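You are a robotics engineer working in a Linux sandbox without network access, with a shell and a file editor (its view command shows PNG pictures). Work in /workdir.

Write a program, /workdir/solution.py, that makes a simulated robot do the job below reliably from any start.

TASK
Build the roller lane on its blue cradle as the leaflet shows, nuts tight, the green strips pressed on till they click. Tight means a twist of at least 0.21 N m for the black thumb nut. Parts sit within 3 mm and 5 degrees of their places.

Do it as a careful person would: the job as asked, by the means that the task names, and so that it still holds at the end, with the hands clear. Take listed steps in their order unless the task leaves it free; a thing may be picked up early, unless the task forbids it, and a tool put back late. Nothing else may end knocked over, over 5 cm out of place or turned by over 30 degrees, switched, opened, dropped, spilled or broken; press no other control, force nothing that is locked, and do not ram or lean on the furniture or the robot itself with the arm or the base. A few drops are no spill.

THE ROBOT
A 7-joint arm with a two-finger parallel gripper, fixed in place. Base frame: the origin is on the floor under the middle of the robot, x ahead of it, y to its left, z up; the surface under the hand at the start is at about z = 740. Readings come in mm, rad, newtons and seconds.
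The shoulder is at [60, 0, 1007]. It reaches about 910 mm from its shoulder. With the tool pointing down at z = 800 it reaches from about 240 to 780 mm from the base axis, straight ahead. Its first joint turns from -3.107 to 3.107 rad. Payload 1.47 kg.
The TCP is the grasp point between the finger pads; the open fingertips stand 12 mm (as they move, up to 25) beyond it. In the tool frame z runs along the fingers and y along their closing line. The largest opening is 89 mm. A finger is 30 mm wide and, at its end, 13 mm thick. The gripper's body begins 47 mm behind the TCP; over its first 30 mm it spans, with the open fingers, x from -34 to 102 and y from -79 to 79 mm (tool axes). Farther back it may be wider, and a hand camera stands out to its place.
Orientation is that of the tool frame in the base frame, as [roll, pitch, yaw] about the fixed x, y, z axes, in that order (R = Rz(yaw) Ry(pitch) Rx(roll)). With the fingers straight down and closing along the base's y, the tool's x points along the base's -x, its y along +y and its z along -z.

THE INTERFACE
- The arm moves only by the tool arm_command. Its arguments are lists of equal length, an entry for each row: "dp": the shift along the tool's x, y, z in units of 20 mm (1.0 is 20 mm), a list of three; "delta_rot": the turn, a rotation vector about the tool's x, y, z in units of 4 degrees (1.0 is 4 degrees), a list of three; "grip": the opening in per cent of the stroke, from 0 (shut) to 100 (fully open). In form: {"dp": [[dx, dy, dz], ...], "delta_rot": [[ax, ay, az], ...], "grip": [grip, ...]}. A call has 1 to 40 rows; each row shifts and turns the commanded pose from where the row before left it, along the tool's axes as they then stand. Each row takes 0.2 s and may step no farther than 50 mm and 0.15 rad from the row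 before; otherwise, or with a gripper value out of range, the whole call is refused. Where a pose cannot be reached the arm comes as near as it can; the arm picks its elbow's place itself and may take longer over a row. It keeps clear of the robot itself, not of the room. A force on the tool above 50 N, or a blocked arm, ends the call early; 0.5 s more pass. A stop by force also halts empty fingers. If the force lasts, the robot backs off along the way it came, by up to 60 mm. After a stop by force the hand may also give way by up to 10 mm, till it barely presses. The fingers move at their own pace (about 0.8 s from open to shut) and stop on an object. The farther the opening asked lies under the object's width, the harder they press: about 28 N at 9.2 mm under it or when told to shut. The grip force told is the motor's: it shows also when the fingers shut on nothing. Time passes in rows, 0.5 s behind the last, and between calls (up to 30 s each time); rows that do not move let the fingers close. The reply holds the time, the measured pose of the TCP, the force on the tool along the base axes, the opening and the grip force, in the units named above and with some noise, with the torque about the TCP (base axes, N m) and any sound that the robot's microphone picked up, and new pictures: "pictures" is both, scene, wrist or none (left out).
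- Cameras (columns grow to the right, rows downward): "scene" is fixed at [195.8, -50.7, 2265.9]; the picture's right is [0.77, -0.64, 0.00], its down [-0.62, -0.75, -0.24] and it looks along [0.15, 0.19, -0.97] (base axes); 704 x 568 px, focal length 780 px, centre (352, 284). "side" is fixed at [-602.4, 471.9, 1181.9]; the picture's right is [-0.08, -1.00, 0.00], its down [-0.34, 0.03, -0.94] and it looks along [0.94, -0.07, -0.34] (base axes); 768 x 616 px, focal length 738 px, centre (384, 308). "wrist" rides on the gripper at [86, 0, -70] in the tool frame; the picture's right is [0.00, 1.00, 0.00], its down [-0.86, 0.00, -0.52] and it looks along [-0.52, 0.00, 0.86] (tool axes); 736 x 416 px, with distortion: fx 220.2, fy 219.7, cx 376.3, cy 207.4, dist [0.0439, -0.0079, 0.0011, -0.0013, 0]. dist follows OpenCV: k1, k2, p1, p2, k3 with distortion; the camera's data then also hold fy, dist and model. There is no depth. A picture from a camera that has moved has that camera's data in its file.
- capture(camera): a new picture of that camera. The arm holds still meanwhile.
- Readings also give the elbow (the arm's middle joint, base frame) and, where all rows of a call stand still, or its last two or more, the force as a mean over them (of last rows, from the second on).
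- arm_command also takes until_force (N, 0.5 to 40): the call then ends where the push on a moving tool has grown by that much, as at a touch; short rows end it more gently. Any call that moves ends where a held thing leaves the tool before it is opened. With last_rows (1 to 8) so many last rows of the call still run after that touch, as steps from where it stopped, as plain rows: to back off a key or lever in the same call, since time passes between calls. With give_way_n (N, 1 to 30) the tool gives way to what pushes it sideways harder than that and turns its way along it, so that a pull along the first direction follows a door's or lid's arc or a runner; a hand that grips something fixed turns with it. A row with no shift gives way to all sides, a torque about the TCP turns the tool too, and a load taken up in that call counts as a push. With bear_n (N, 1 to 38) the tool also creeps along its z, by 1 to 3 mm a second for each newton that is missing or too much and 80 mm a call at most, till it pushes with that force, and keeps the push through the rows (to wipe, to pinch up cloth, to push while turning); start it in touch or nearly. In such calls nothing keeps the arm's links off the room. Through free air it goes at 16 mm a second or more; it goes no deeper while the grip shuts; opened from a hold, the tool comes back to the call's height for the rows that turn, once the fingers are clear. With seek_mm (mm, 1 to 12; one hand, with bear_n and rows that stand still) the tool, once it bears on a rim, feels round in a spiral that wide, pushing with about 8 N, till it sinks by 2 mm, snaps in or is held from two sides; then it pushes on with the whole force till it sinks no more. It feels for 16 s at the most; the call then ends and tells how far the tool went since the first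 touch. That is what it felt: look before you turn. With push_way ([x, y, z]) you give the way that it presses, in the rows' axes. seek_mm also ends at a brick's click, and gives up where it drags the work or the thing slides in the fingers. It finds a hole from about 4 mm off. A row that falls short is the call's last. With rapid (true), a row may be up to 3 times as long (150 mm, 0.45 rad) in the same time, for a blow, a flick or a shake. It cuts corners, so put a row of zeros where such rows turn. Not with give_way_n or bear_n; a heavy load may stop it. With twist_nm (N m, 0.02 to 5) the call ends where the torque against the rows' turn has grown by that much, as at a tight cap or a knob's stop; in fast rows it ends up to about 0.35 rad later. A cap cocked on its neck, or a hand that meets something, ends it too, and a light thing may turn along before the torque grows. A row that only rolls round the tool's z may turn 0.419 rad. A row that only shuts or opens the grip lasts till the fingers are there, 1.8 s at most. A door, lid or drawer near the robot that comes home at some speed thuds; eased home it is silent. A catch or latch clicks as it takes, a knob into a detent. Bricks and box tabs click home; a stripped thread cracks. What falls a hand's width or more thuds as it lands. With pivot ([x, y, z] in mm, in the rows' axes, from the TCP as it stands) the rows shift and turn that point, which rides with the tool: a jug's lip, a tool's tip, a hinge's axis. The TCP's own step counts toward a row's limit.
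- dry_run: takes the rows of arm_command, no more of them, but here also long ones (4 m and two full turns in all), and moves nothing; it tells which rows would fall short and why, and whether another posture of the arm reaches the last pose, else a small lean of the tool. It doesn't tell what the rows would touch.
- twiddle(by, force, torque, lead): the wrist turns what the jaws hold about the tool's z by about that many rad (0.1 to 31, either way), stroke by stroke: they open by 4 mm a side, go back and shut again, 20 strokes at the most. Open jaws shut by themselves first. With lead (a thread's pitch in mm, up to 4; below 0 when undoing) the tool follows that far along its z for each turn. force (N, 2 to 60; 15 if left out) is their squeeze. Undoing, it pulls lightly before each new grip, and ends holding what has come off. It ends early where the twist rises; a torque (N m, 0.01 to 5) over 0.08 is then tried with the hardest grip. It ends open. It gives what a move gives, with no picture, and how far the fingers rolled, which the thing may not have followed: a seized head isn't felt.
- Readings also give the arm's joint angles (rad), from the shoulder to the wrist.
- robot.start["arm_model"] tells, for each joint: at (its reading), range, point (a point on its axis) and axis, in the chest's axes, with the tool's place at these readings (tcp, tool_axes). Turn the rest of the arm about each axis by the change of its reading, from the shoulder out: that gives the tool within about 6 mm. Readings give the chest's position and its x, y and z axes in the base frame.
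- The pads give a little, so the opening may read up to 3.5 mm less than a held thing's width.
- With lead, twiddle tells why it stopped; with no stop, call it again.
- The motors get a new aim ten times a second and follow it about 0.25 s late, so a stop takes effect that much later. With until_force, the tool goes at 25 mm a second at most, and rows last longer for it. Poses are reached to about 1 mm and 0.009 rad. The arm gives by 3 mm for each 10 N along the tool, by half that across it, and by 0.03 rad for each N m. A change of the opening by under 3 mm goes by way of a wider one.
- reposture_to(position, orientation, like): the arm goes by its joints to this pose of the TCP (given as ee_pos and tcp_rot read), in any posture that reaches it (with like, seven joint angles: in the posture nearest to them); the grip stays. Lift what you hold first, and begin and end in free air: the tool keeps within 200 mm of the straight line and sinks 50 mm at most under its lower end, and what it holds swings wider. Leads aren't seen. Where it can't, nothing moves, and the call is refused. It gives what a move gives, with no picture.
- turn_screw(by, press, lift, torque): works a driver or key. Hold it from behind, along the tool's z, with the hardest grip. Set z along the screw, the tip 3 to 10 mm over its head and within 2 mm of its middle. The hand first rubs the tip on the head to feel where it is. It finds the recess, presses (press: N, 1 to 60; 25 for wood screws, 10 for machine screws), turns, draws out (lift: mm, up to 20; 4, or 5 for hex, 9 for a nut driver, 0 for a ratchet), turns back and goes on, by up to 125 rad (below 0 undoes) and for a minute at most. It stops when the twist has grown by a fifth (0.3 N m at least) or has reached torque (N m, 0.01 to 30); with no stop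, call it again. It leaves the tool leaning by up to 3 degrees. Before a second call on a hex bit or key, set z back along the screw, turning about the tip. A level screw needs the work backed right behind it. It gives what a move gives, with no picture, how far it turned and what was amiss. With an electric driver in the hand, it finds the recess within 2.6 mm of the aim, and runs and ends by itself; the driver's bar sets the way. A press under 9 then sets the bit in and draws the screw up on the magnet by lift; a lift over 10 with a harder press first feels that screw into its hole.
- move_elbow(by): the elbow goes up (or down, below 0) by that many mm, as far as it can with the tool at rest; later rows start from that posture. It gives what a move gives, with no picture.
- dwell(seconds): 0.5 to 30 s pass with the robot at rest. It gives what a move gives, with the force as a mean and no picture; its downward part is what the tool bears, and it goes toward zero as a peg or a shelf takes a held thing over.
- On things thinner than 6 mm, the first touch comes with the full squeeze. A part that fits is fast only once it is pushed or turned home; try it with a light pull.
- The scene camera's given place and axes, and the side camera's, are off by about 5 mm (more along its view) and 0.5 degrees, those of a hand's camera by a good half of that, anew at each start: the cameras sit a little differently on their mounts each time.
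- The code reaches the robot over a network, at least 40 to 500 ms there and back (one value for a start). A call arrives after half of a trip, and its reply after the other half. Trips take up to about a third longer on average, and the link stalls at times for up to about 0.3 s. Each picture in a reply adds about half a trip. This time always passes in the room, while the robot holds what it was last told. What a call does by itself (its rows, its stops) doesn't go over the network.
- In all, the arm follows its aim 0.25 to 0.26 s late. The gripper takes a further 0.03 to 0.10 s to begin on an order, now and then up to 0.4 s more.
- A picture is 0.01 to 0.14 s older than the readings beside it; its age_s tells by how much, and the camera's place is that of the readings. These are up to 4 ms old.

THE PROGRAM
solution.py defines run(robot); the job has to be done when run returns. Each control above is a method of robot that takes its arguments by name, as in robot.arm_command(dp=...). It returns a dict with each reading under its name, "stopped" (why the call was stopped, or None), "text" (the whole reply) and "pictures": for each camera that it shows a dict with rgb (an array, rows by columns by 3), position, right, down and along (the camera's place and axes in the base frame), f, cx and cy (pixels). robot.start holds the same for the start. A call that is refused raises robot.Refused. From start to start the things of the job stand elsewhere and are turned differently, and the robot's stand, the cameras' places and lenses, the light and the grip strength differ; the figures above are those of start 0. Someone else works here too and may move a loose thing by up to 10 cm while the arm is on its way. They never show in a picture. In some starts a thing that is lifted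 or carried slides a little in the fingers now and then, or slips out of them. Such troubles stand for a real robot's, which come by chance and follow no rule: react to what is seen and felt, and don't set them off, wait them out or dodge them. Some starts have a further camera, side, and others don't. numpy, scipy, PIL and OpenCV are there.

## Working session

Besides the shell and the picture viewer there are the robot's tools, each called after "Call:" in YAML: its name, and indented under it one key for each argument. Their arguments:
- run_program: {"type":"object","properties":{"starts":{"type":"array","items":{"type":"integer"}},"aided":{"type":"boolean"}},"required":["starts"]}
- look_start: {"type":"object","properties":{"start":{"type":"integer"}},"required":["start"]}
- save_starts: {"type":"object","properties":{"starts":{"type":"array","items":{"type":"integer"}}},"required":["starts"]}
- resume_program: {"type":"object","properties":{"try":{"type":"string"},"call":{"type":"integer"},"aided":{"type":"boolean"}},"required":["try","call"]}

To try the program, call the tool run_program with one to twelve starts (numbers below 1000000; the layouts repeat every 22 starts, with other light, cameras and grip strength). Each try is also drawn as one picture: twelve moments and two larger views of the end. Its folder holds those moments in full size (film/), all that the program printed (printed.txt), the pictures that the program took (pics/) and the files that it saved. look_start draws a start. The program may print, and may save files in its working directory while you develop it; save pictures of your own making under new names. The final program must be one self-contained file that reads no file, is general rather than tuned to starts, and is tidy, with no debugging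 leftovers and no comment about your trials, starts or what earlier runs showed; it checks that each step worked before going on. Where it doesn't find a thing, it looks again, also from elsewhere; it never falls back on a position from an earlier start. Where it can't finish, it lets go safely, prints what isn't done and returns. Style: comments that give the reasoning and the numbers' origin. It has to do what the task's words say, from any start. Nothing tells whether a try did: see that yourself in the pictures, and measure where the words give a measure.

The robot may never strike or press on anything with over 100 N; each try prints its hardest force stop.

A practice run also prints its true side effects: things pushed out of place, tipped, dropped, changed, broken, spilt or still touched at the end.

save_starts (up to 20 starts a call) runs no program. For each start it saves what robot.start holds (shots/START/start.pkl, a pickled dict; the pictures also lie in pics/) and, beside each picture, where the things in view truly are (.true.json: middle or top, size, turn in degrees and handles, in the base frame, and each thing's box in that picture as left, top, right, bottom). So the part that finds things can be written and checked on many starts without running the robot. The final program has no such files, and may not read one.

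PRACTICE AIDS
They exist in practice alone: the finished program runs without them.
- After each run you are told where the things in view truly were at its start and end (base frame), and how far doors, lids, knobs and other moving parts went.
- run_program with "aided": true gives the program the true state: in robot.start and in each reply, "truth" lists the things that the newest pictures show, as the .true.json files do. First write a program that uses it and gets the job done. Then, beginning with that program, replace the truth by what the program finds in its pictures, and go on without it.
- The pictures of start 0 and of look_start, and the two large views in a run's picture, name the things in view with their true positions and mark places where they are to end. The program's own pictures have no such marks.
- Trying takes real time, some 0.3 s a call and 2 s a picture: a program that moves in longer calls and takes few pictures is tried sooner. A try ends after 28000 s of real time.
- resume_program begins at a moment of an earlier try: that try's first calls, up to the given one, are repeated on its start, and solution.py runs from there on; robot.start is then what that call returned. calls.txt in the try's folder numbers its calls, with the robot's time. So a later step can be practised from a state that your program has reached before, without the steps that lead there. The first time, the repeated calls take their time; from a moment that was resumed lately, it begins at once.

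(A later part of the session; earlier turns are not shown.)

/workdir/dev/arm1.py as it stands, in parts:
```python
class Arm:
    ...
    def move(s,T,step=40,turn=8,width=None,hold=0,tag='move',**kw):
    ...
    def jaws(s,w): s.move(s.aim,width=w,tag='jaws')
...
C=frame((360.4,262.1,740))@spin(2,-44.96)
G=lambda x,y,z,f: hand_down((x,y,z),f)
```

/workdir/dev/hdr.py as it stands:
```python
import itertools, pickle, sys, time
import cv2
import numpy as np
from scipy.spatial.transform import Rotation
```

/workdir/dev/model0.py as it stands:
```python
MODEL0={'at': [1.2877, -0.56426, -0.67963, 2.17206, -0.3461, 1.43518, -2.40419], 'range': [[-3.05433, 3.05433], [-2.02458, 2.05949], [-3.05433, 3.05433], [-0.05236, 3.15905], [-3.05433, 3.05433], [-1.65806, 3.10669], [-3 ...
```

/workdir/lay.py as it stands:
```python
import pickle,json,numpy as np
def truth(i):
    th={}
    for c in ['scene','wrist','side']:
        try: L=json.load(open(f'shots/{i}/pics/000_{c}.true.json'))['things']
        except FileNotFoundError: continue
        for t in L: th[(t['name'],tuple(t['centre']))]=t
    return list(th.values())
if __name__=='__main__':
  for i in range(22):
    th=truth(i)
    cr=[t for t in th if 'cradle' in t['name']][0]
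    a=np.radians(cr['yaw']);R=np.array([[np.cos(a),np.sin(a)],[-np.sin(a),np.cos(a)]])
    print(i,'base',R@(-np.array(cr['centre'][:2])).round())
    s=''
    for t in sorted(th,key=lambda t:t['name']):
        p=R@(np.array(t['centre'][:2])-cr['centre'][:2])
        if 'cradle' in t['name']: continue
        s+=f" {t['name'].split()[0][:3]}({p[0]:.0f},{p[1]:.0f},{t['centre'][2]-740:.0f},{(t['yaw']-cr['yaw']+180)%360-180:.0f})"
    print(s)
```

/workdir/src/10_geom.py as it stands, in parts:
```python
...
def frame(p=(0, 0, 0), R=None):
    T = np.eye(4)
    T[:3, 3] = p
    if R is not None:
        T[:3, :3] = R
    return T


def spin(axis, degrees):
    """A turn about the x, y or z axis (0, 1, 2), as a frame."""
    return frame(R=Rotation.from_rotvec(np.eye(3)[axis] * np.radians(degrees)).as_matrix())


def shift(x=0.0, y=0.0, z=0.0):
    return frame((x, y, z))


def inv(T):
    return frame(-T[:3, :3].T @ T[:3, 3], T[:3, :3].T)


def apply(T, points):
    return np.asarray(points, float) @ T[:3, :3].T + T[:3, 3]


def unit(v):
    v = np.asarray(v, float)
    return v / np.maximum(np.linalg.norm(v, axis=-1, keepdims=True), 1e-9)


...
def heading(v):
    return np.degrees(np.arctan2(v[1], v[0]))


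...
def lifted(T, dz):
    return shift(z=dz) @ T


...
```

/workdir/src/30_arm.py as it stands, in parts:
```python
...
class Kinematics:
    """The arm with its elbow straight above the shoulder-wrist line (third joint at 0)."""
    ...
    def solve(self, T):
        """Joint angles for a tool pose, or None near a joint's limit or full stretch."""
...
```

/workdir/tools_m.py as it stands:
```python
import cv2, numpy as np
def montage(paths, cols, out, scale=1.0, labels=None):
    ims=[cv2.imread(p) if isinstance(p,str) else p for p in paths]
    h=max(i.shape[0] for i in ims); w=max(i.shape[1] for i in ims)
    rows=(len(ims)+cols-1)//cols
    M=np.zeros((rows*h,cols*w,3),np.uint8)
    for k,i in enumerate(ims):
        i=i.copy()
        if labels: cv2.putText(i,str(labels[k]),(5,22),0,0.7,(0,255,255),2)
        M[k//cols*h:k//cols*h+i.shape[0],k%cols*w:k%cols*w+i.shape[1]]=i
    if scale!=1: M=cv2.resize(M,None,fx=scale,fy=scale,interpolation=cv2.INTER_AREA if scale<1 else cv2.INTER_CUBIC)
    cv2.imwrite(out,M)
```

```bash
cd /workdir; export OMP_NUM_THREADS=1 OPENBLAS_NUM_THREADS=1; python -c "
import pickle,cv2,numpy as np
from tools_m import montage
V=pickle.load(open('runs/008_start0/views.pkl','rb'))
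print([(i,v['tag']) for i,v in enumerate(V)])
I=[14,15,16,26,28,30,31,36,38,39,40,41]
montage([(255*(V[i]['pic']['rgb'][...,::-1]/255)**0.75).astype(np.uint8) for i in I],2,'tmp/a.png',1.0,[V[i]['tag'] for i in I])
"
```

```text
[(0, 'nut'), (1, 'nut over'), (2, 'nut down'), (3, 'nut let go'), (4, 'turned'), (5, 'open'), (6, 'turned'), (7, 'open'), (8, 'turned'), (9, 'open'), (10, 'turned'), (11, 'open'), (12, 'turned'), (13, 'open'), (14, 'roller before'), (15, 'roller held'), (16, 'roller over'), (17, 'roller down'), (18, 'roller left'), (19, 'roller before'), (20, 'roller held'), (21, 'roller over'), (22, 'roller down'), (23, 'roller left'), (24, 'roller before'), (25, 'roller held'), (26, 'roller over'), (27, 'roller down'), (28, 'roller left'), (29, 'strip before'), (30, 'strip held'), (31, 'strip over'), (32, 'strip down'), (33, 'strip pressed'), (34, 'strip left'), (35, 'strip before'), (36, 'strip held'), (37, 'strip over'), (38, 'strip down'), (39, 'strip pressed'), (40, 'strip left'), (41, 'stop before'), (42, 'stop held'), (43, 'stop over'), (44, 'stop down'), (45, 'stop left')]
```

View /workdir/tmp/a.png

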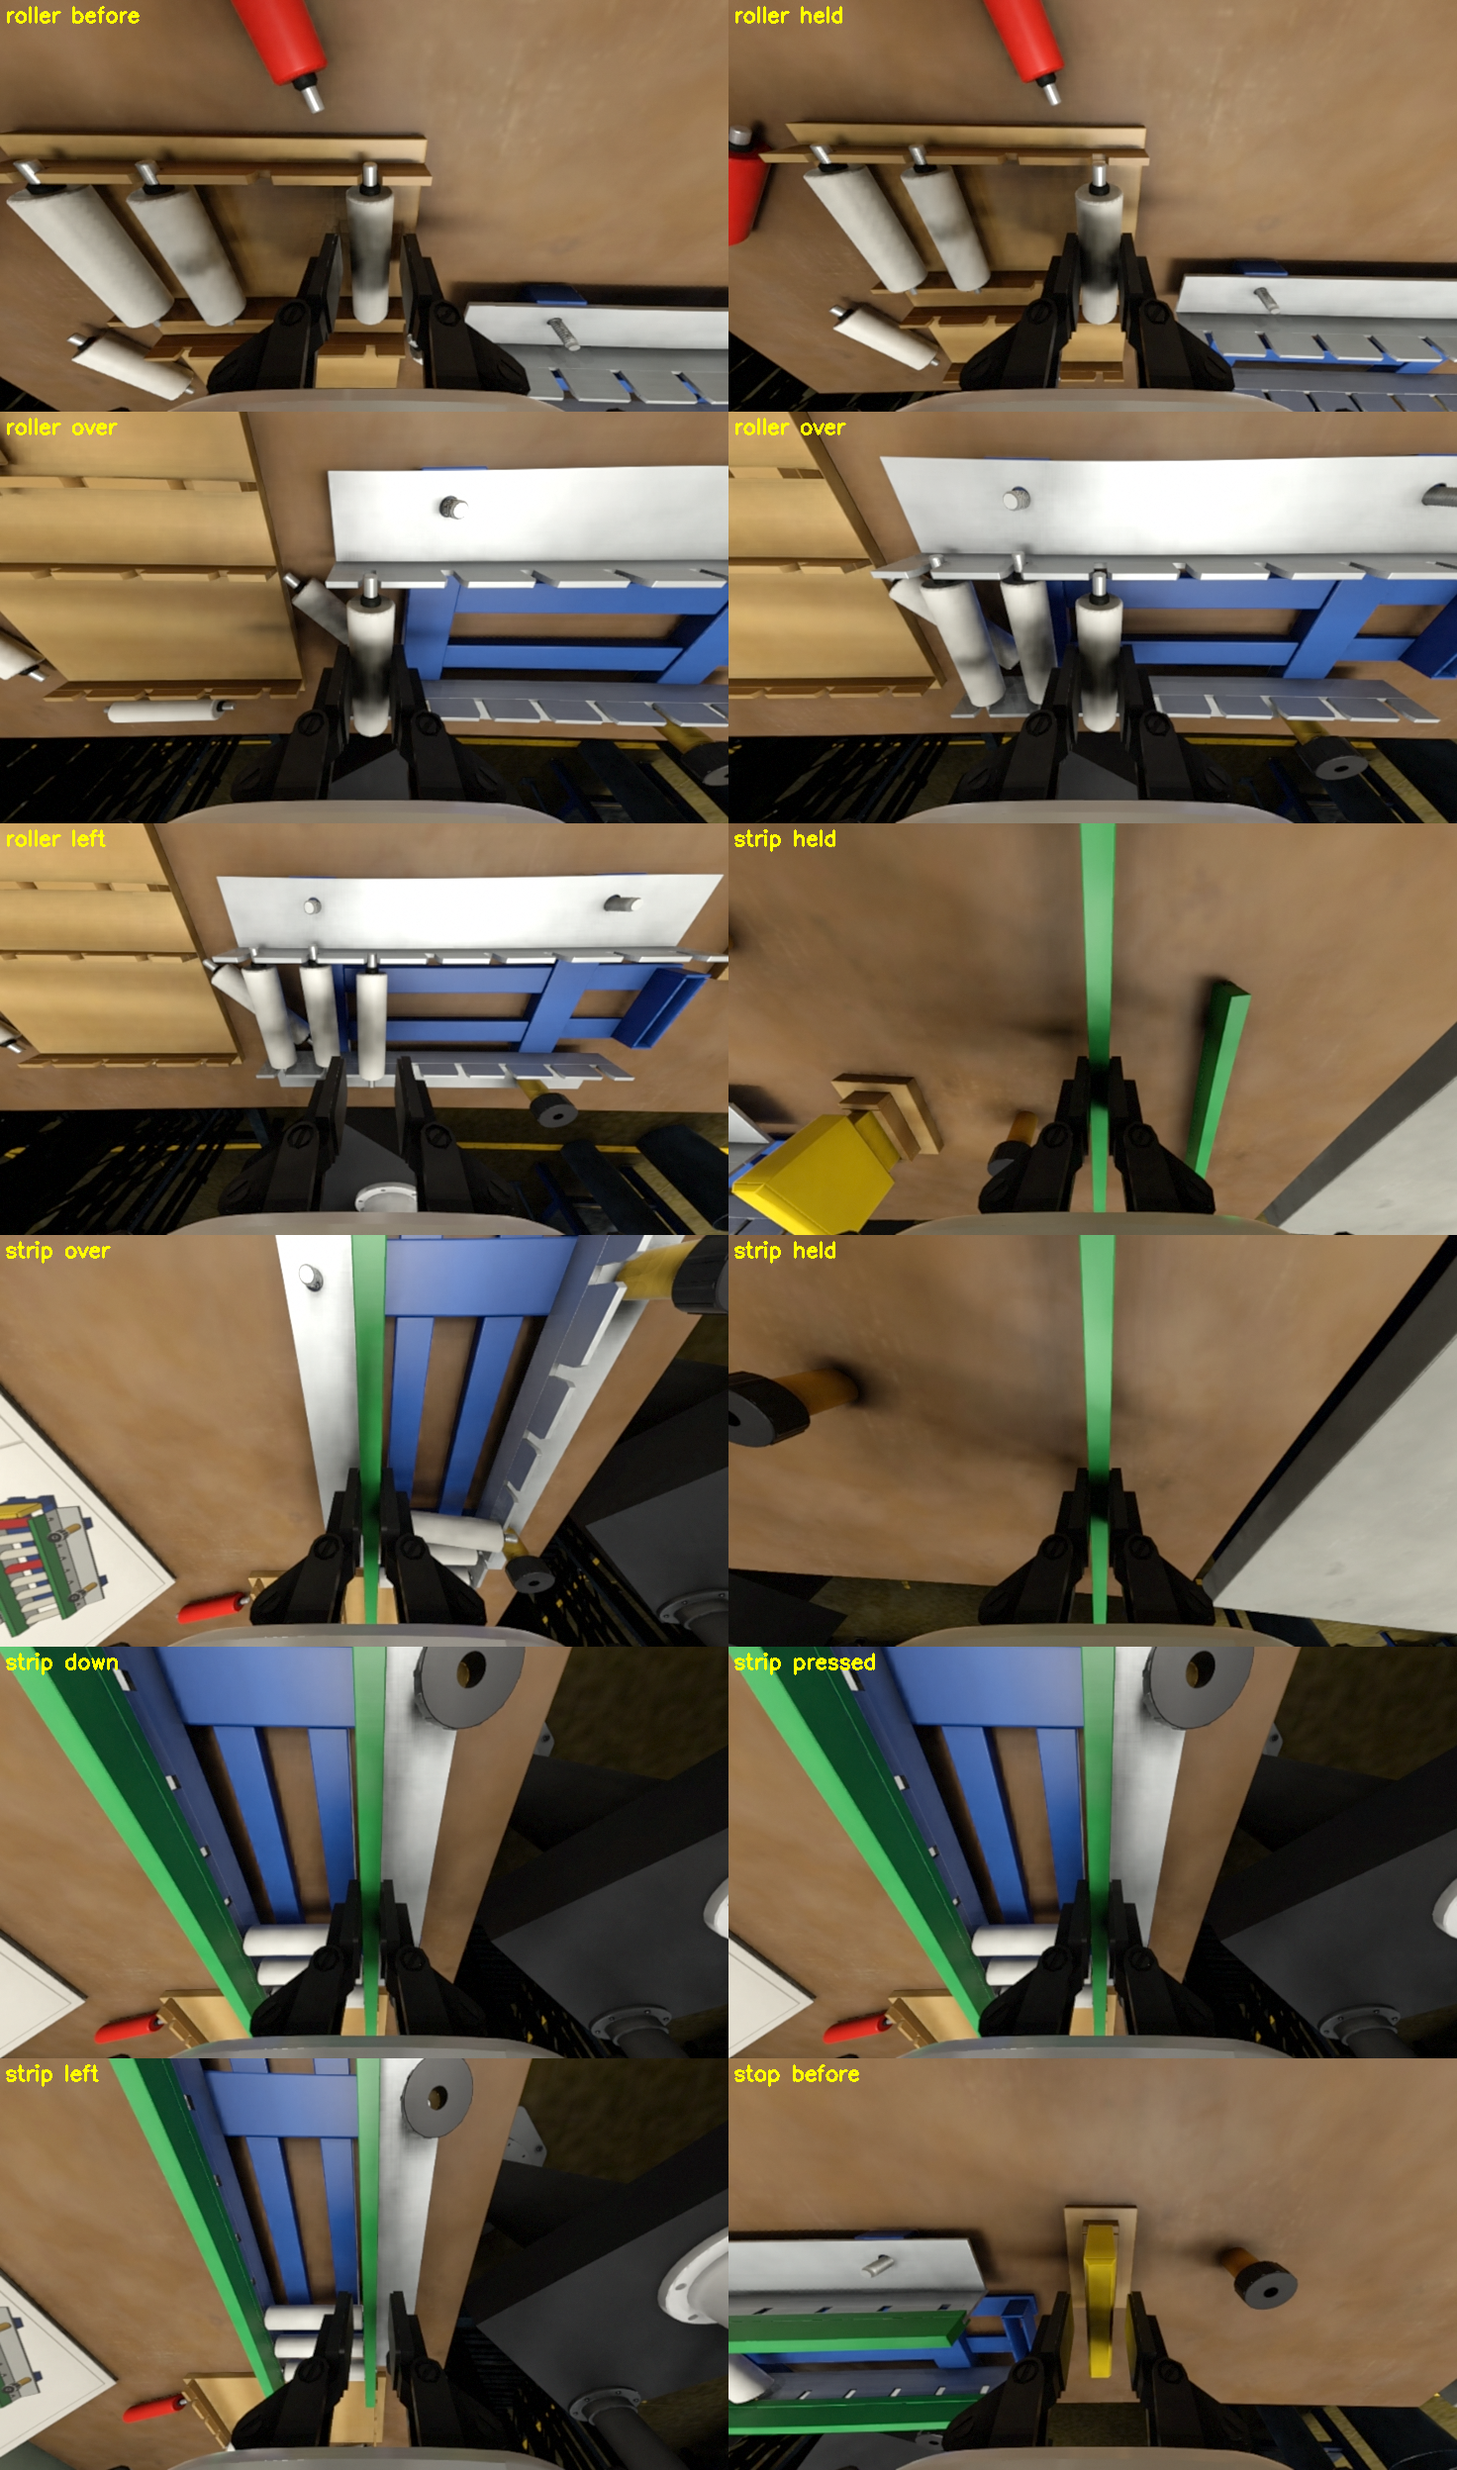

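```bash
cd /workdir; export OMP_NUM_THREADS=1 OPENBLAS_NUM_THREADS=1; python -c "
import pickle,cv2,numpy as np
from tools_m import montage
S=[pickle.load(open(f'shots/{i}/start.pkl','rb')) for i in range(24)]
montage([s['pictures']['wrist']['rgb'][...,::-1].copy() for s in S],4,'tmp/a.png',0.62,list(range(24)))
# top views in the cradle's frame
from lay import truth
out=[]
for i,s in enumerate(S[:22]):
    cr=[t for t in truth(i) if 'cradle' in t['name']][0]; a=np.radians(cr['yaw'])
    if i==15: a=np.radians(cr['yaw'])
    p=s['pictures']['scene']
    x,y=np.meshgrid(np.arange(-640,560,2.),np.arange(420,-260,-2.))
    X=np.stack([cr['centre'][0]+x*np.cos(a)-y*np.sin(a),cr['centre'][1]+x*np.sin(a)+y*np.cos(a),x*0+755],-1)-p['position']
    z=X@np.array(p['along']); u=p['f']*(X@np.array(p['right']))/z+p['cx']; v=p['f']*(X@np.array(p['down']))/z+p['cy']
    out.append(cv2.remap(p['rgb'][...,::-1].copy(),u.astype('f4'),v.astype('f4'),cv2.INTER_CUBIC))
montage(out,3,'tmp/b.png',0.85,list(range(22)))
"
```

```text
(no output)
```

View /workdir/tmp/a.png

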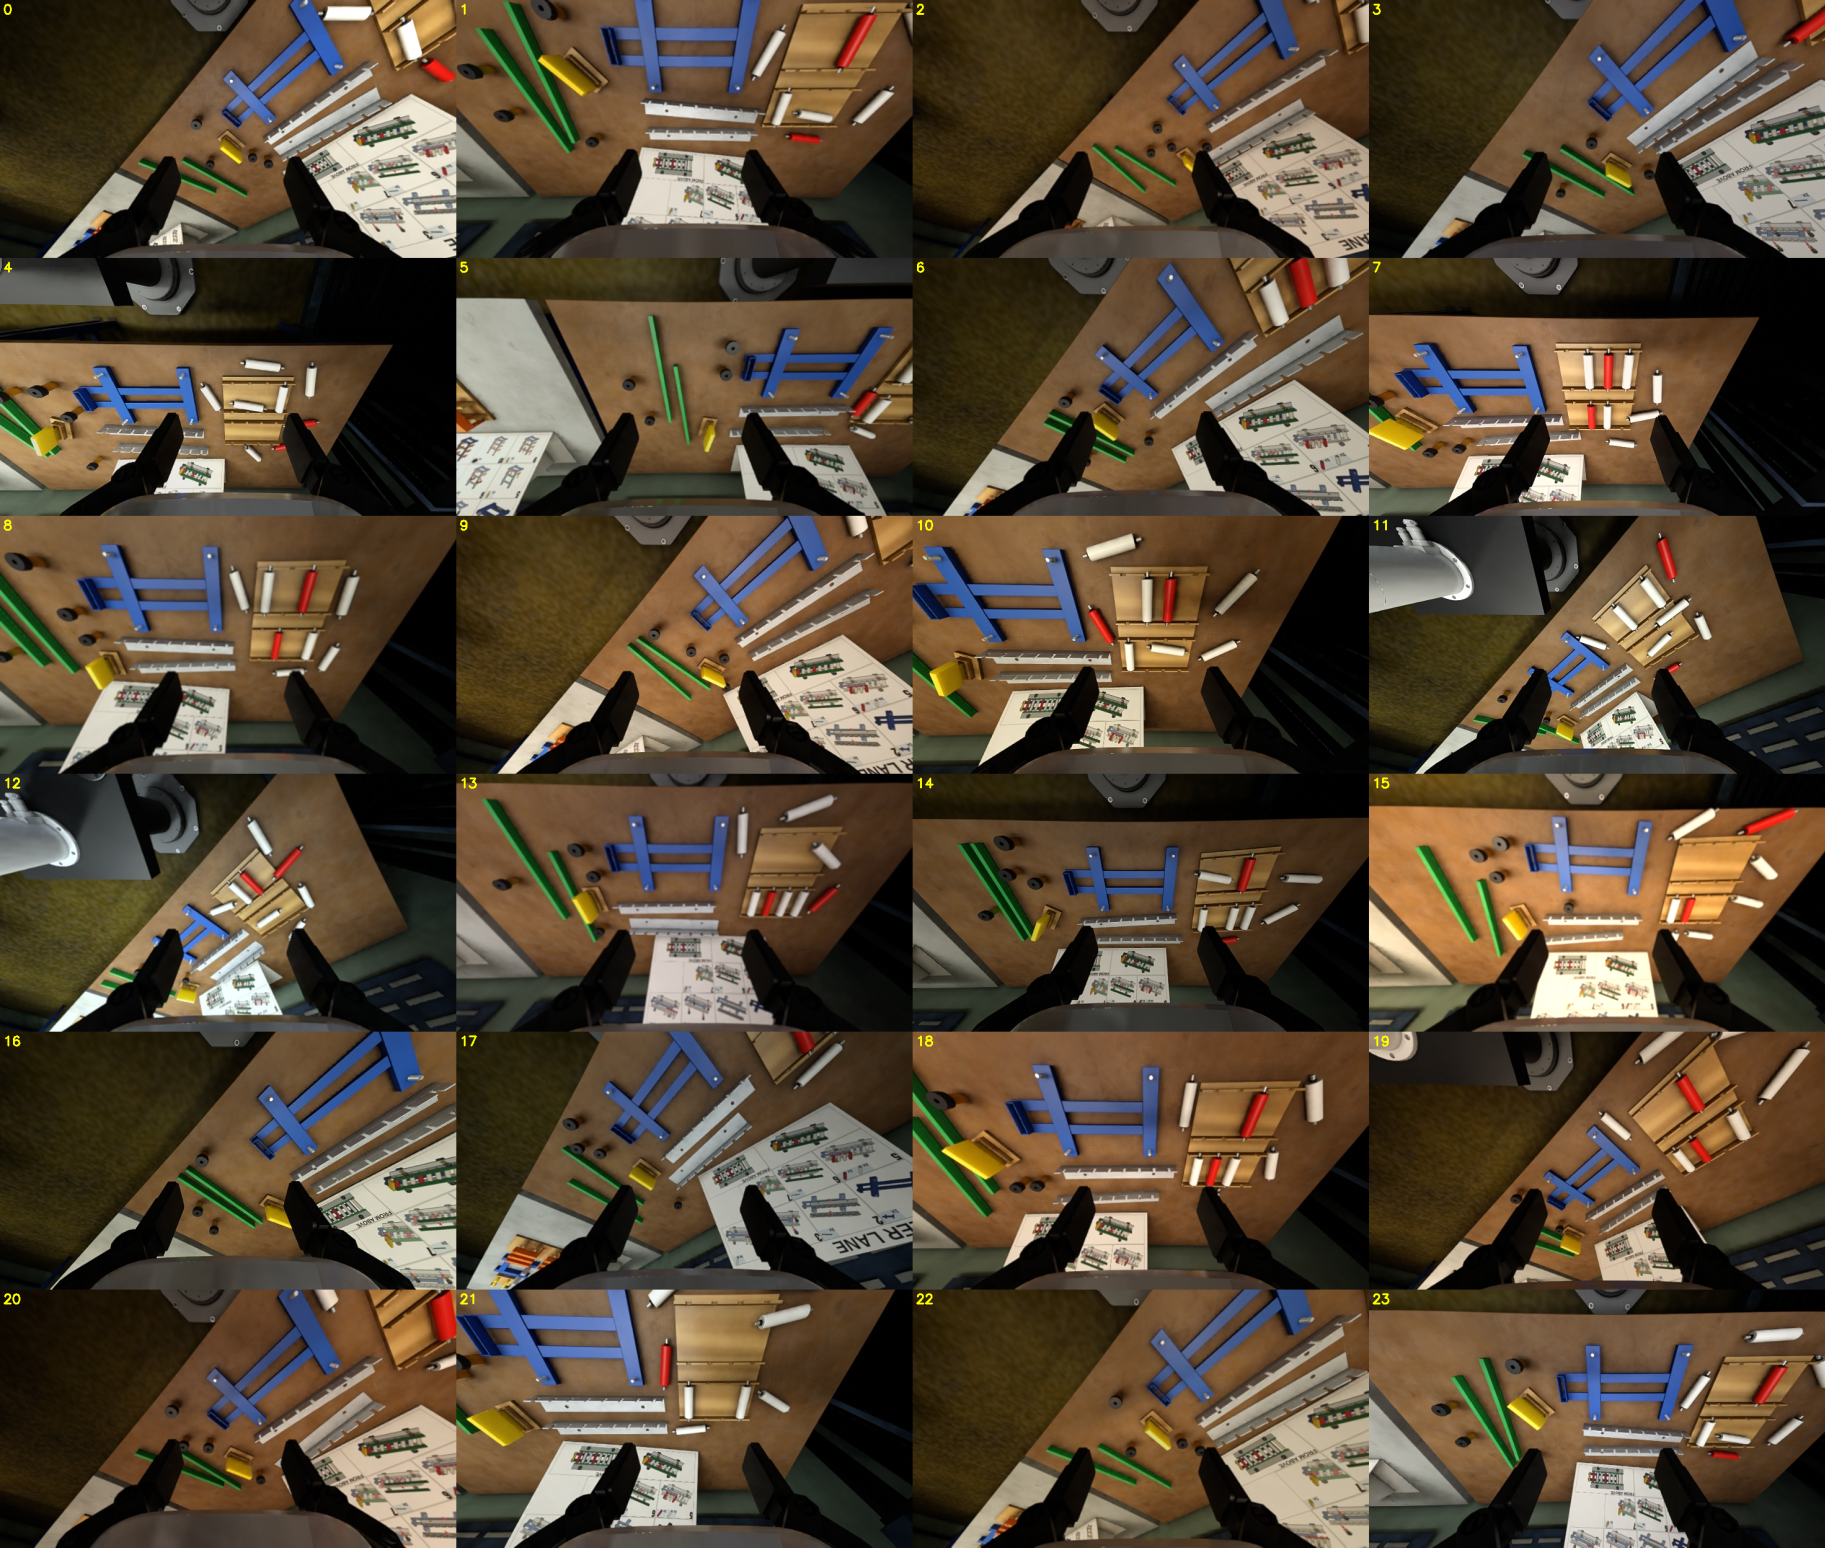

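View /workdir/tmp/b.png

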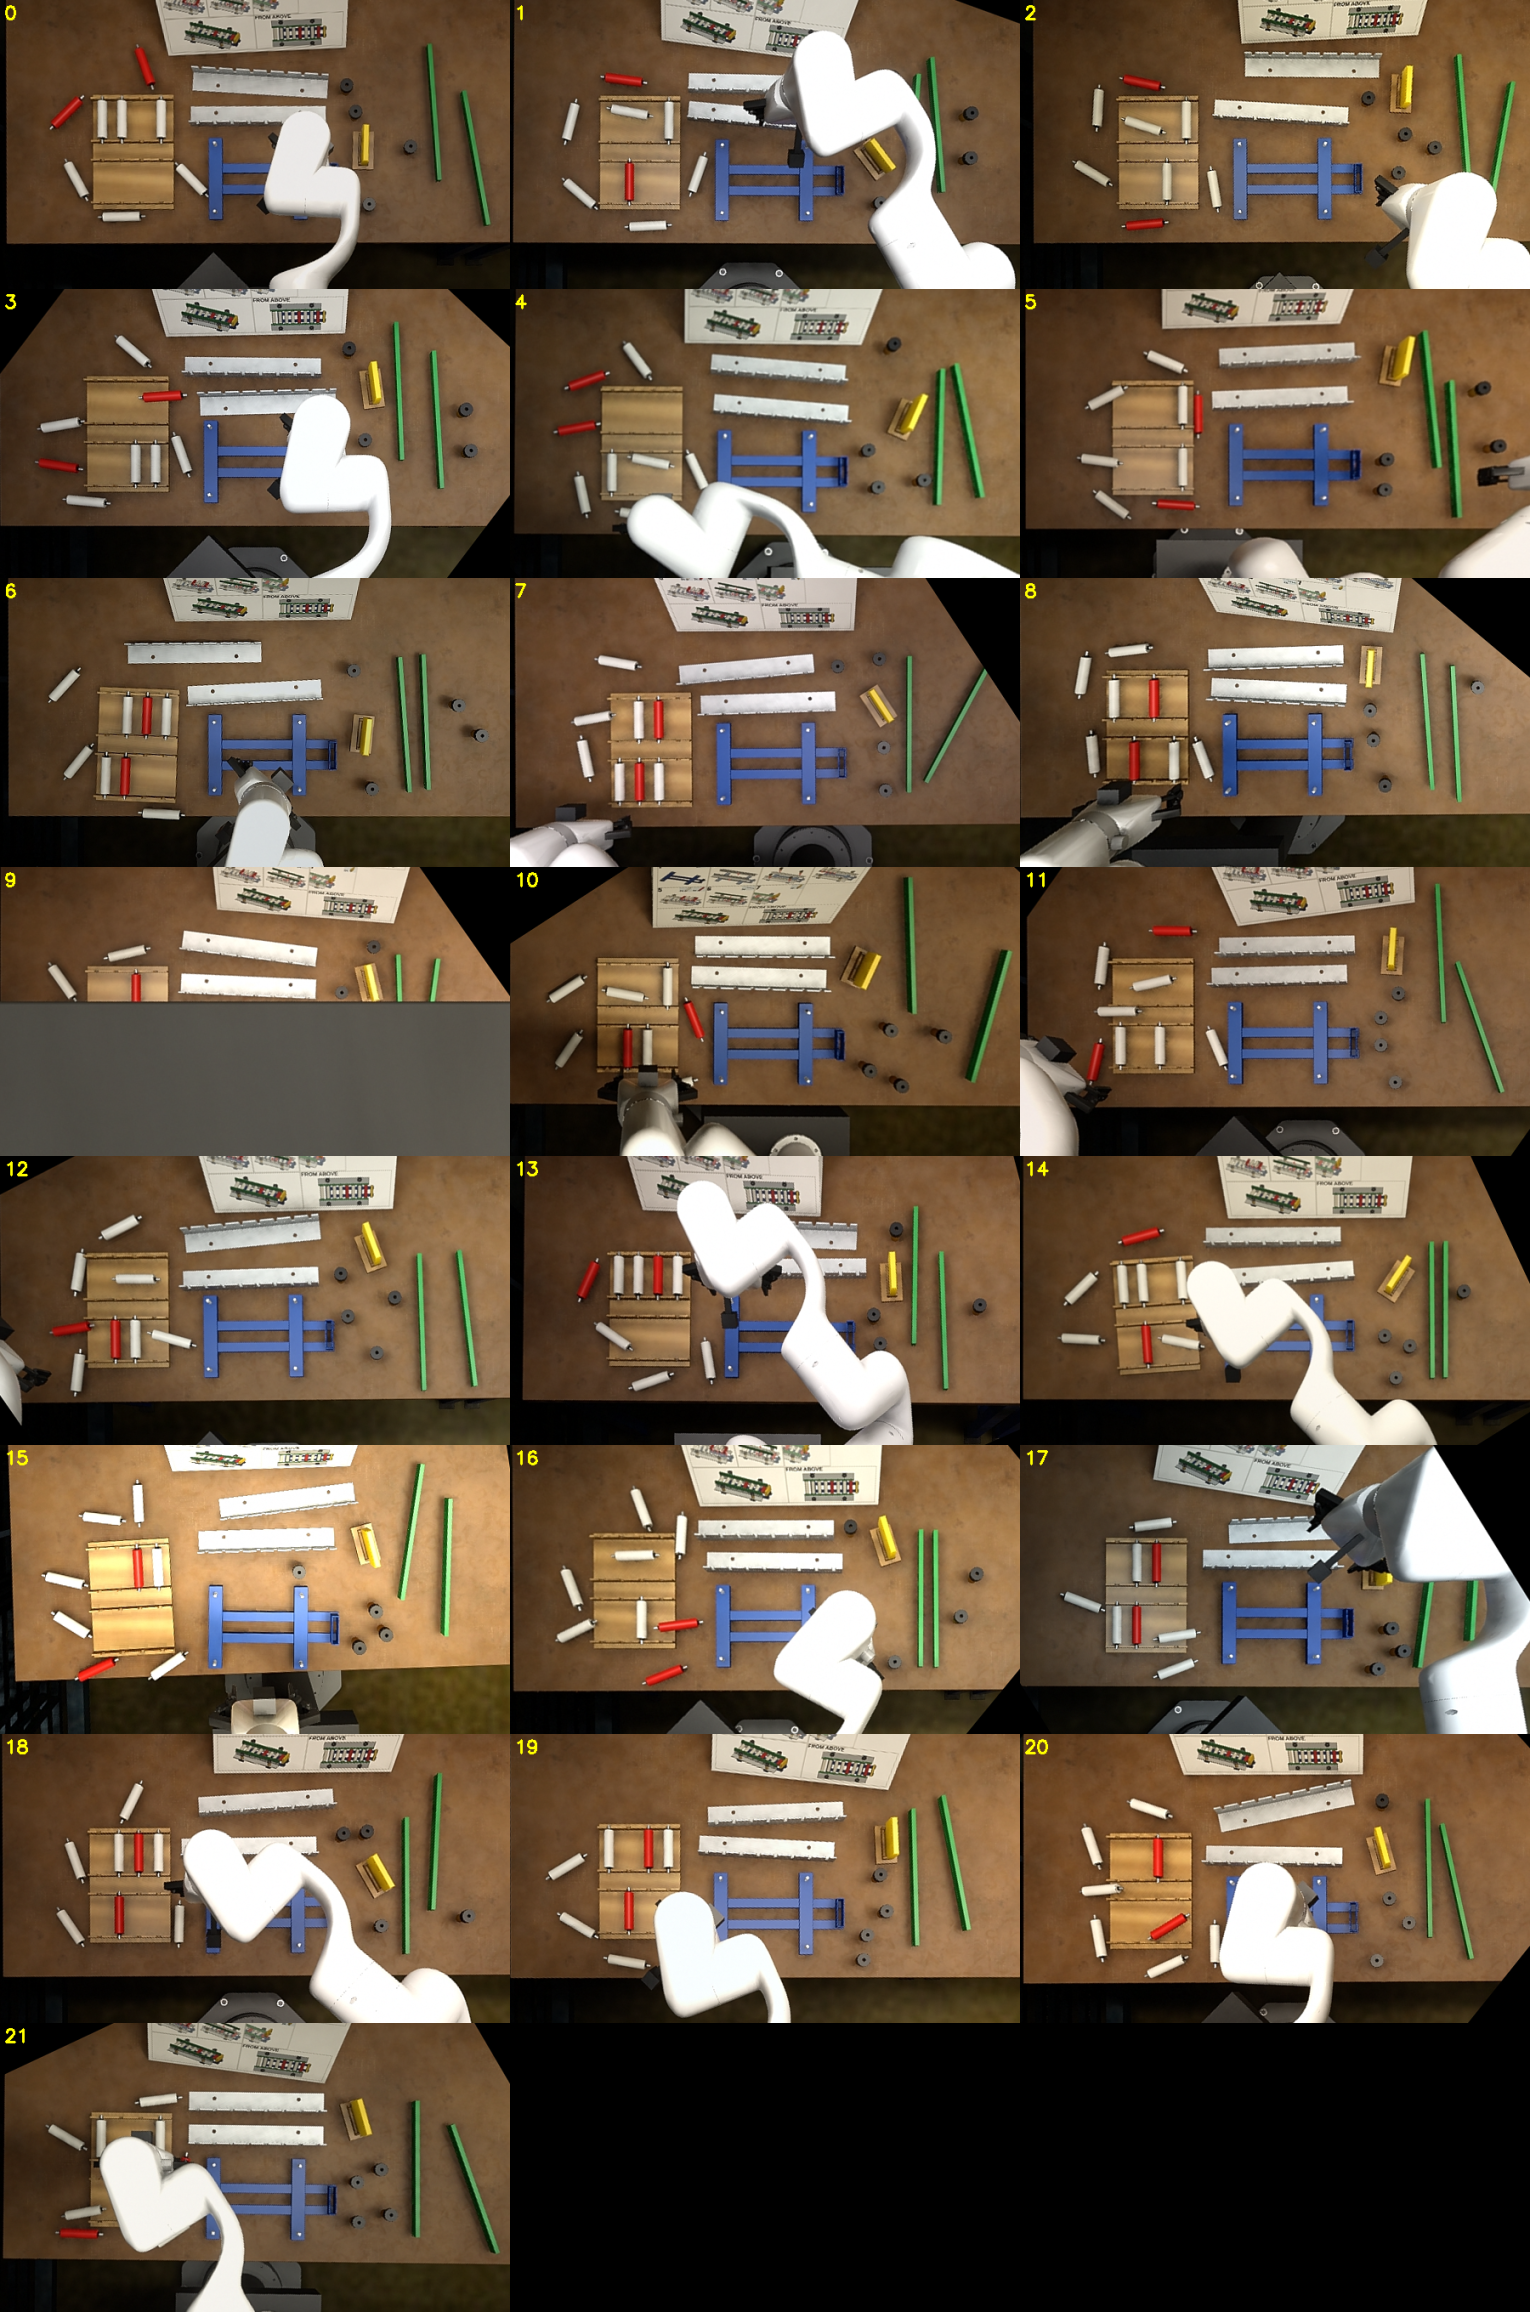

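```bash
cd /workdir; export OMP_NUM_THREADS=1 OPENBLAS_NUM_THREADS=1; grep -n "" runs/008_start0/calls.txt | sed -n '1,3p;85,90p' | head; python - <<'E'
L=open('runs/008_start0/calls.txt').read().split('\n')
print([l for l in L if l and 430<float(l.split()[1])<453])
E
cat > dev/reach.py <<'E'
exec(open('dev/hdr.py').read()); exec(open('src/10_geom.py').read()); exec(open('src/30_arm.py').read())
from lay import truth
import sys
def q4ok(k,T): return k.solve(T) is not None
for i in map(int,sys.argv[1:]):
    s=pickle.load(open(f'shots/{i}/start.pkl','rb')); k=Kinematics(s); th=truth(i); out=''
    cr=[t for t in th if 'cradle' in t['name']][0]
    for t in th:
        c=np.array(t['centre']); d=np.linalg.norm(c[:2]-k.shoulder[:2])
        if d<690 or 'cradle' in t['name']: continue
        yaw=t['yaw']+(90 if 'stop' in t['name'] else 0)
        best=None
        for cost,pitch,roll,f in sorted((abs(p)+2*abs(r),p,r,f) for p in range(-60,61,10) for r in range(-24,25,8) for f in (0,180)):
            T=frame(c)@spin(2,yaw+f)@spin(0,roll)@spin(1,180+pitch)@shift(z=-18)
            if (T[:3,2]@unit(c-k.shoulder))<0 and cost>0 and T[:2,2]@(c-k.shoulder)[:2]<0: continue
            if T[:2,2]@(c-k.shoulder)[:2]<-1e-6: continue
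            if q4ok(k,T): best=(pitch,roll); break
        rel=(yaw-heading(c-k.shoulder)+90)%180-90
        out+=f" {t['name'].split()[-1][:3]} d{d:.0f} a{rel:.0f} {best};"
    print(i,k.shoulder.round(),cr['centre'][:2],cr['yaw'],out,flush=True)
E
python dev/reach.py $(seq 0 23)
```

```text
1:1 1.5 s arm_command
2:2 3.2 s reposture_to
3:3 5.0 s arm_command
85:85 267.7 s twiddle
86:86 267.7 s capture
87:87 269.4 s arm_command
88:88 270.7 s arm_command
89:89 271.5 s arm_command
90:90 273.6 s reposture_to
['207 431.7 s arm_command', '208 433.4 s arm_command', '209 433.5 s capture', '210 434.8 s arm_command', '211 436.4 s arm_command', '212 438.0 s dwell', '213 438.1 s capture', '214 439.7 s arm_command', '215 443.0 s reposture_to', '216 444.2 s arm_command', '217 446.0 s arm_command', '218 446.1 s capture', '219 447.7 s dwell', '220 451.0 s arm_command', '221 452.6 s dwell', '222 452.6 s capture']
0 [  60.    0. 1007.] [387.0, 235.0] -45.0  rol d698 a-82 (0, 0); rol d704 a0 (0, 0); str d698 a61 (0, 0); str d706 a43 (0, 0);
1 [  60.   -0. 1007.] [440.0, -7.0] -90.0  rol d712 a-57 (0, 0); rol d717 a52 (0, 0);
2 [  60.   -0. 1007.] [352.0, 341.0] -45.0  rai d716 a89 (0, 0); rol d699 a9 (0, 0); rol d699 a37 (0, 0); rol d803 a-43 (-30, 0); rol d790 a47 (-30, 0);
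3 [  60.    0. 1007.] [387.0, 235.0] -45.0  rol d702 a28 (0, 0); nut d698 a7 (0, 0);
4 [  60.    0. 1007.] [390.0, 193.0] -90.0  rol d798 a-5 (20, 0); rol d803 a43 (-30, 0); rol d718 a-56 (0, 0); rol d851 a60 None;
5 [  60.    0. 1007.] [340.0, -107.0] -90.0  nut d696 a18 (0, 0);
6 [  60.    0. 1007.] [387.0, 306.0] -45.0  rai d711 a77 (0, 0); rol d780 a-80 (0, -16); nut d704 a-56 (0, 0);
7 [  60.    0. 1007.] [440.0, 43.0] -90.0  rol d753 a45 (-10, 0);
8 [  60.   -0. 1007.] [390.0, -157.0] -90.0 
9 [  60.    0. 1007.] [352.0, 341.0] -45.0  rai d694 a76 (0, 0); rol d802 a-5 (20, 0); rol d772 a74 (0, -16); rol d767 a47 (-20, 0); nut d722 a-3 (0, 0);
10 [  60.    0. 1007.] [340.0, 43.0] -90.0 
11 [  60.    0. 1007.] [387.0, 235.0] -45.0  rol d696 a71 (0, 0); rol d697 a-41 (0, 0); str d729 a37 (-10, 0);
12 [  60.    0. 1007.] [422.0, 271.0] -45.0  rol d712 a-42 (0, 0); rol d760 a-85 (-10, 8); sto d715 a45 (0, 0); str d717 a54 (0, 0);
13 [  60.    0. 1007.] [390.0, -57.0] -90.0 
14 [  60.    0. 1007.] [440.0, 43.0] -90.0  rol d727 a87 (0, -8); rol d729 a73 (-10, 0);
15 [  60.   -0. 1007.] [401.0, 63.0] -92.0  rol d742 a-29 (-10, 0); rol d721 a25 (0, 0); rol d762 a44 (-20, 0);
16 [  60.   -0. 1007.] [422.0, 200.0] -45.0  rol d706 a3 (0, 0);
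17 [  60.    0. 1007.] [351.0, 271.0] -45.0  rol d697 a72 (0, 0); nut d747 a30 (-10, 0);
18 [  60.    0. 1007.] [440.0, -7.0] -90.0  rol d716 a-53 (0, 0);
19 [  60.    0. 1007.] [422.0, 341.0] -45.0  rai d735 a-87 (0, -8); rol d691 a-21 (0, 0); rol d778 a82 (0, -16); rol d751 a-31 (-10, 0); rol d708 a-24 (0, 0); sto d714 a25 (0, 0); str d749 a46 (-10, 0);
20 [  60.    0. 1007.] [387.0, 235.0] -45.0  rol d695 a-16 (0, 0); rol d705 a49 (0, 0); nut d712 a42 (0, 0);
21 [  60.   -0. 1007.] [390.0, -7.0] -90.0 
22 [  60.   -0. 1007.] [387.0, 235.0] -45.0  rol d698 a-82 (0, 0); rol d704 a0 (0, 0); str d698 a61 (0, 0); str d706 a43 (0, 0);
23 [  60.   -0. 1007.] [440.0, -7.0] -90.0  rol d712 a-57 (0, 0); rol d716 a52 (0, 0);
```

Call:
save_starts:
  starts: [24,26,31,33,34,46,48,53,55,56,70,75,92,97,114,119]

```text
shots/24: start.pkl, pics/000_scene.true.json, pics/000_wrist.true.json, pics/000_side.true.json
shots/26: start.pkl, pics/000_scene.true.json, pics/000_wrist.true.json, pics/000_side.true.json
shots/31: start.pkl, pics/000_scene.true.json, pics/000_wrist.true.json, pics/000_side.true.json
shots/33: start.pkl, pics/000_scene.true.json, pics/000_wrist.true.json, pics/000_side.true.json
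shots/34: start.pkl, pics/000_scene.true.json, pics/000_wrist.true.json, pics/000_side.true.json
shots/46: start.pkl, pics/000_scene.true.json, pics/000_wrist.true.json, pics/000_side.true.json
shots/48: start.pkl, pics/000_scene.true.json, pics/000_wrist.true.json, pics/000_side.true.json
shots/53: start.pkl, pics/000_scene.true.json, pics/000_wrist.true.json, pics/000_side.true.json
shots/55: start.pkl, pics/000_scene.true.json, pics/000_wrist.true.json, pics/000_side.true.json
shots/56: start.pkl, pics/000_scene.true.json, pics/000_wrist.true.json, pics/000_side.true.json
shots/70: start.pkl, pics/000_scene.true.json, pics/000_wrist.true.json, pics/000_side.true.json
shots/75: start.pkl, pics/000_scene.true.json, pics/000_wrist.true.json, pics/000_side.true.json
shots/92: start.pkl, pics/000_scene.true.json, pics/000_wrist.true.json, pics/000_side.true.json
shots/97: start.pkl, pics/000_scene.true.json, pics/000_wrist.true.json, pics/000_side.true.json
shots/114: start.pkl, pics/000_scene.true.json, pics/000_wrist.true.json, pics/000_side.true.json
shots/119: start.pkl, pics/000_scene.true.json, pics/000_wrist.true.json, pics/000_side.true.json
```

```bash
cd /workdir; export OMP_NUM_THREADS=1 OPENBLAS_NUM_THREADS=1; python dev/reach.py 24 46 26 48 70 92 114 31 53 75 97 119; python - <<'E'
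import pickle
from lay import truth
for i in (4,26,48):
    s=pickle.load(open(f'shots/{i}/start.pkl','rb')); print(i,s['ee_pos'],[ (t['name'][:3],t['centre'],t['yaw'],t['tilt']) for t in truth(i) if 'roller' in t['name']])
E
cat > dev/t3.py <<'E'
def tr(a,name,near):
    v=a.robot.capture(camera='wrist')
    for t in v.get('truth',[]):
        if name.split()[0] in t['name'] and np.linalg.norm(np.array(t['centre'][:2])-near[:2])<45: print('   truth',name,t['name'],apply(inv(C),t['centre']).round(1),t['yaw'],t['tilt'],t['foot_top_z'])
def run(robot):
    robot.start.setdefault('arm_model',MODEL0)
    a=Arm(robot); a.grip=0
    D=a.best(*[C@shift(0,49.5,44)@x for x in [G(0,0,34,0),G(0,0,34,180)]])
    for dx in (12,8,5,3):
        E=C@shift(x=dx)@inv(C)@D
        a.move(lifted(E,10),step=2); tr(a,'strip over',D[:3,3])
        for i in range(20):
            a.move(lifted(a.aim,-1),step=1,hold=2)
            if a.r['contact_force'][2]>15 or 'heard' in a.r: break
        print(dx,'above seat',a.pose[2,3]-D[2,3],a.r.get('heard')); tr(a,'strip down',D[:3,3])
        if 'heard' in a.r: break
        a.move(lifted(E,10),step=2)
    a.jaws(20); tr(a,'strip free',D[:3,3]); a.jaws(0)
    for i in range(8): a.move(lifted(a.aim,1),step=1,hold=2)
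    tr(a,'strip pulled',D[:3,3])
E
cat dev/hdr.py src/10_geom.py src/30_arm.py dev/arm1.py dev/model0.py dev/t3.py > solution.py
```

```text
24 [  60.   -0. 1007.] [351.0, 342.0] -45.0  rai d715 a89 (0, 0); rol d699 a9 (0, 0); rol d699 a37 (0, 0); rol d803 a-43 (-30, 0); rol d790 a47 (-30, 0);
46 [  60.    0. 1007.] [352.0, 341.0] -45.0  rai d716 a89 (0, 0); rol d699 a9 (0, 0); rol d699 a37 (0, 0); rol d803 a-43 (-30, 0); rol d790 a47 (-30, 0);
26 [  60.    0. 1007.] [390.0, 193.0] -90.0  rol d799 a-5 (20, 0); rol d803 a43 (-30, 0); rol d718 a-56 (0, 0); rol d852 a60 None;
48 [  60.   -0. 1007.] [390.0, 193.0] -90.0  rol d799 a-5 (20, 0); rol d803 a43 (-30, 0); rol d719 a-56 (0, 0); rol d852 a60 None;
70 [  60.    0. 1007.] [390.0, 193.0] -90.0  rol d798 a-5 (20, 0); rol d803 a43 (-30, 0); rol d718 a-56 (0, 0); rol d852 a60 None;
92 [  60.    0. 1007.] [390.0, 193.0] -90.0  rol d799 a-5 (20, 0); rol d803 a43 (-30, 0); rol d719 a-56 (0, 0); rol d852 a60 None;
114 [  60.    0. 1007.] [390.0, 193.0] -90.0  rol d798 a-5 (20, 0); rol d803 a43 (-30, 0); rol d718 a-56 (0, 0); rol d852 a60 None;
31 [  60.    0. 1007.] [352.0, 341.0] -45.0  rai d694 a76 (0, 0); rol d801 a-5 (20, 0); rol d772 a74 (0, -16); rol d767 a47 (-20, 0); nut d722 a-3 (0, 0);
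53 [  60.    0. 1007.] [352.0, 341.0] -45.0  rai d694 a76 (0, 0); rol d801 a-5 (20, 0); rol d772 a74 (0, -16); rol d767 a47 (-20, 0); nut d722 a-3 (0, 0);
75 [  60.   -0. 1007.] [351.0, 342.0] -45.0  rai d694 a76 (0, 0); rol d803 a-4 (20, 0); rol d772 a74 (0, -16); rol d767 a47 (-20, 0); nut d722 a-3 (0, 0);
97 [  60.    0. 1007.] [351.0, 342.0] -45.0  rai d694 a76 (0, 0); rol d802 a-4 (20, 0); rol d772 a74 (0, -16); rol d767 a47 (-20, 0); nut d721 a-3 (0, 0);
119 [  60.   -0. 1007.] [352.0, 341.0] -45.0  rai d694 a76 (0, 0); rol d802 a-5 (20, 0); rol d772 a74 (0, -16); rol d767 a47 (-20, 0); nut d722 a-3 (0, 0);
4 [244.4, 459.7, 1000.4] [('whi', [410.0, 503.0, 760.0], 78.0, 0), ('whi', [383.0, 594.0, 762.0], 0.0, 0), ('whi', [287.0, 532.0, 751.0], -97.0, 8), ('whi', [651.0, 537.0, 751.0], -143.0, 8), ('red', [490.0, 678.0, 751.0], -79.0, 8), ('whi', [388.0, 395.0, 751.0], -155.0, 8), ('whi', [332.0, 665.0, 751.0], -168.0, 8), ('red', [603.0, 656.0, 751.0], 110.0, 8)]
26 [332.7, 239.2, 984.8] [('whi', [410.0, 503.0, 760.0], 78.0, 0), ('whi', [383.0, 594.0, 762.0], 0.0, 0), ('whi', [287.0, 532.0, 751.0], -97.0, 8), ('whi', [651.0, 537.0, 751.0], -143.0, 8), ('red', [490.0, 678.0, 751.0], -79.0, 8), ('whi', [388.0, 395.0, 751.0], -155.0, 8), ('whi', [332.0, 665.0, 751.0], -168.0, 8), ('red', [603.0, 656.0, 751.0], 110.0, 8)]
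48 [472.7, -12.8, 1028.5] [('whi', [410.0, 503.0, 760.0], 78.0, 0), ('whi', [383.0, 594.0, 762.0], 0.0, 0), ('whi', [287.0, 532.0, 751.0], -97.0, 8), ('whi', [651.0, 537.0, 751.0], -143.0, 8), ('red', [490.0, 678.0, 751.0], -79.0, 8), ('whi', [388.0, 395.0, 751.0], -155.0, 8), ('whi', [332.0, 665.0, 751.0], -168.0, 8), ('red', [603.0, 656.0, 751.0], 110.0, 8)]
```

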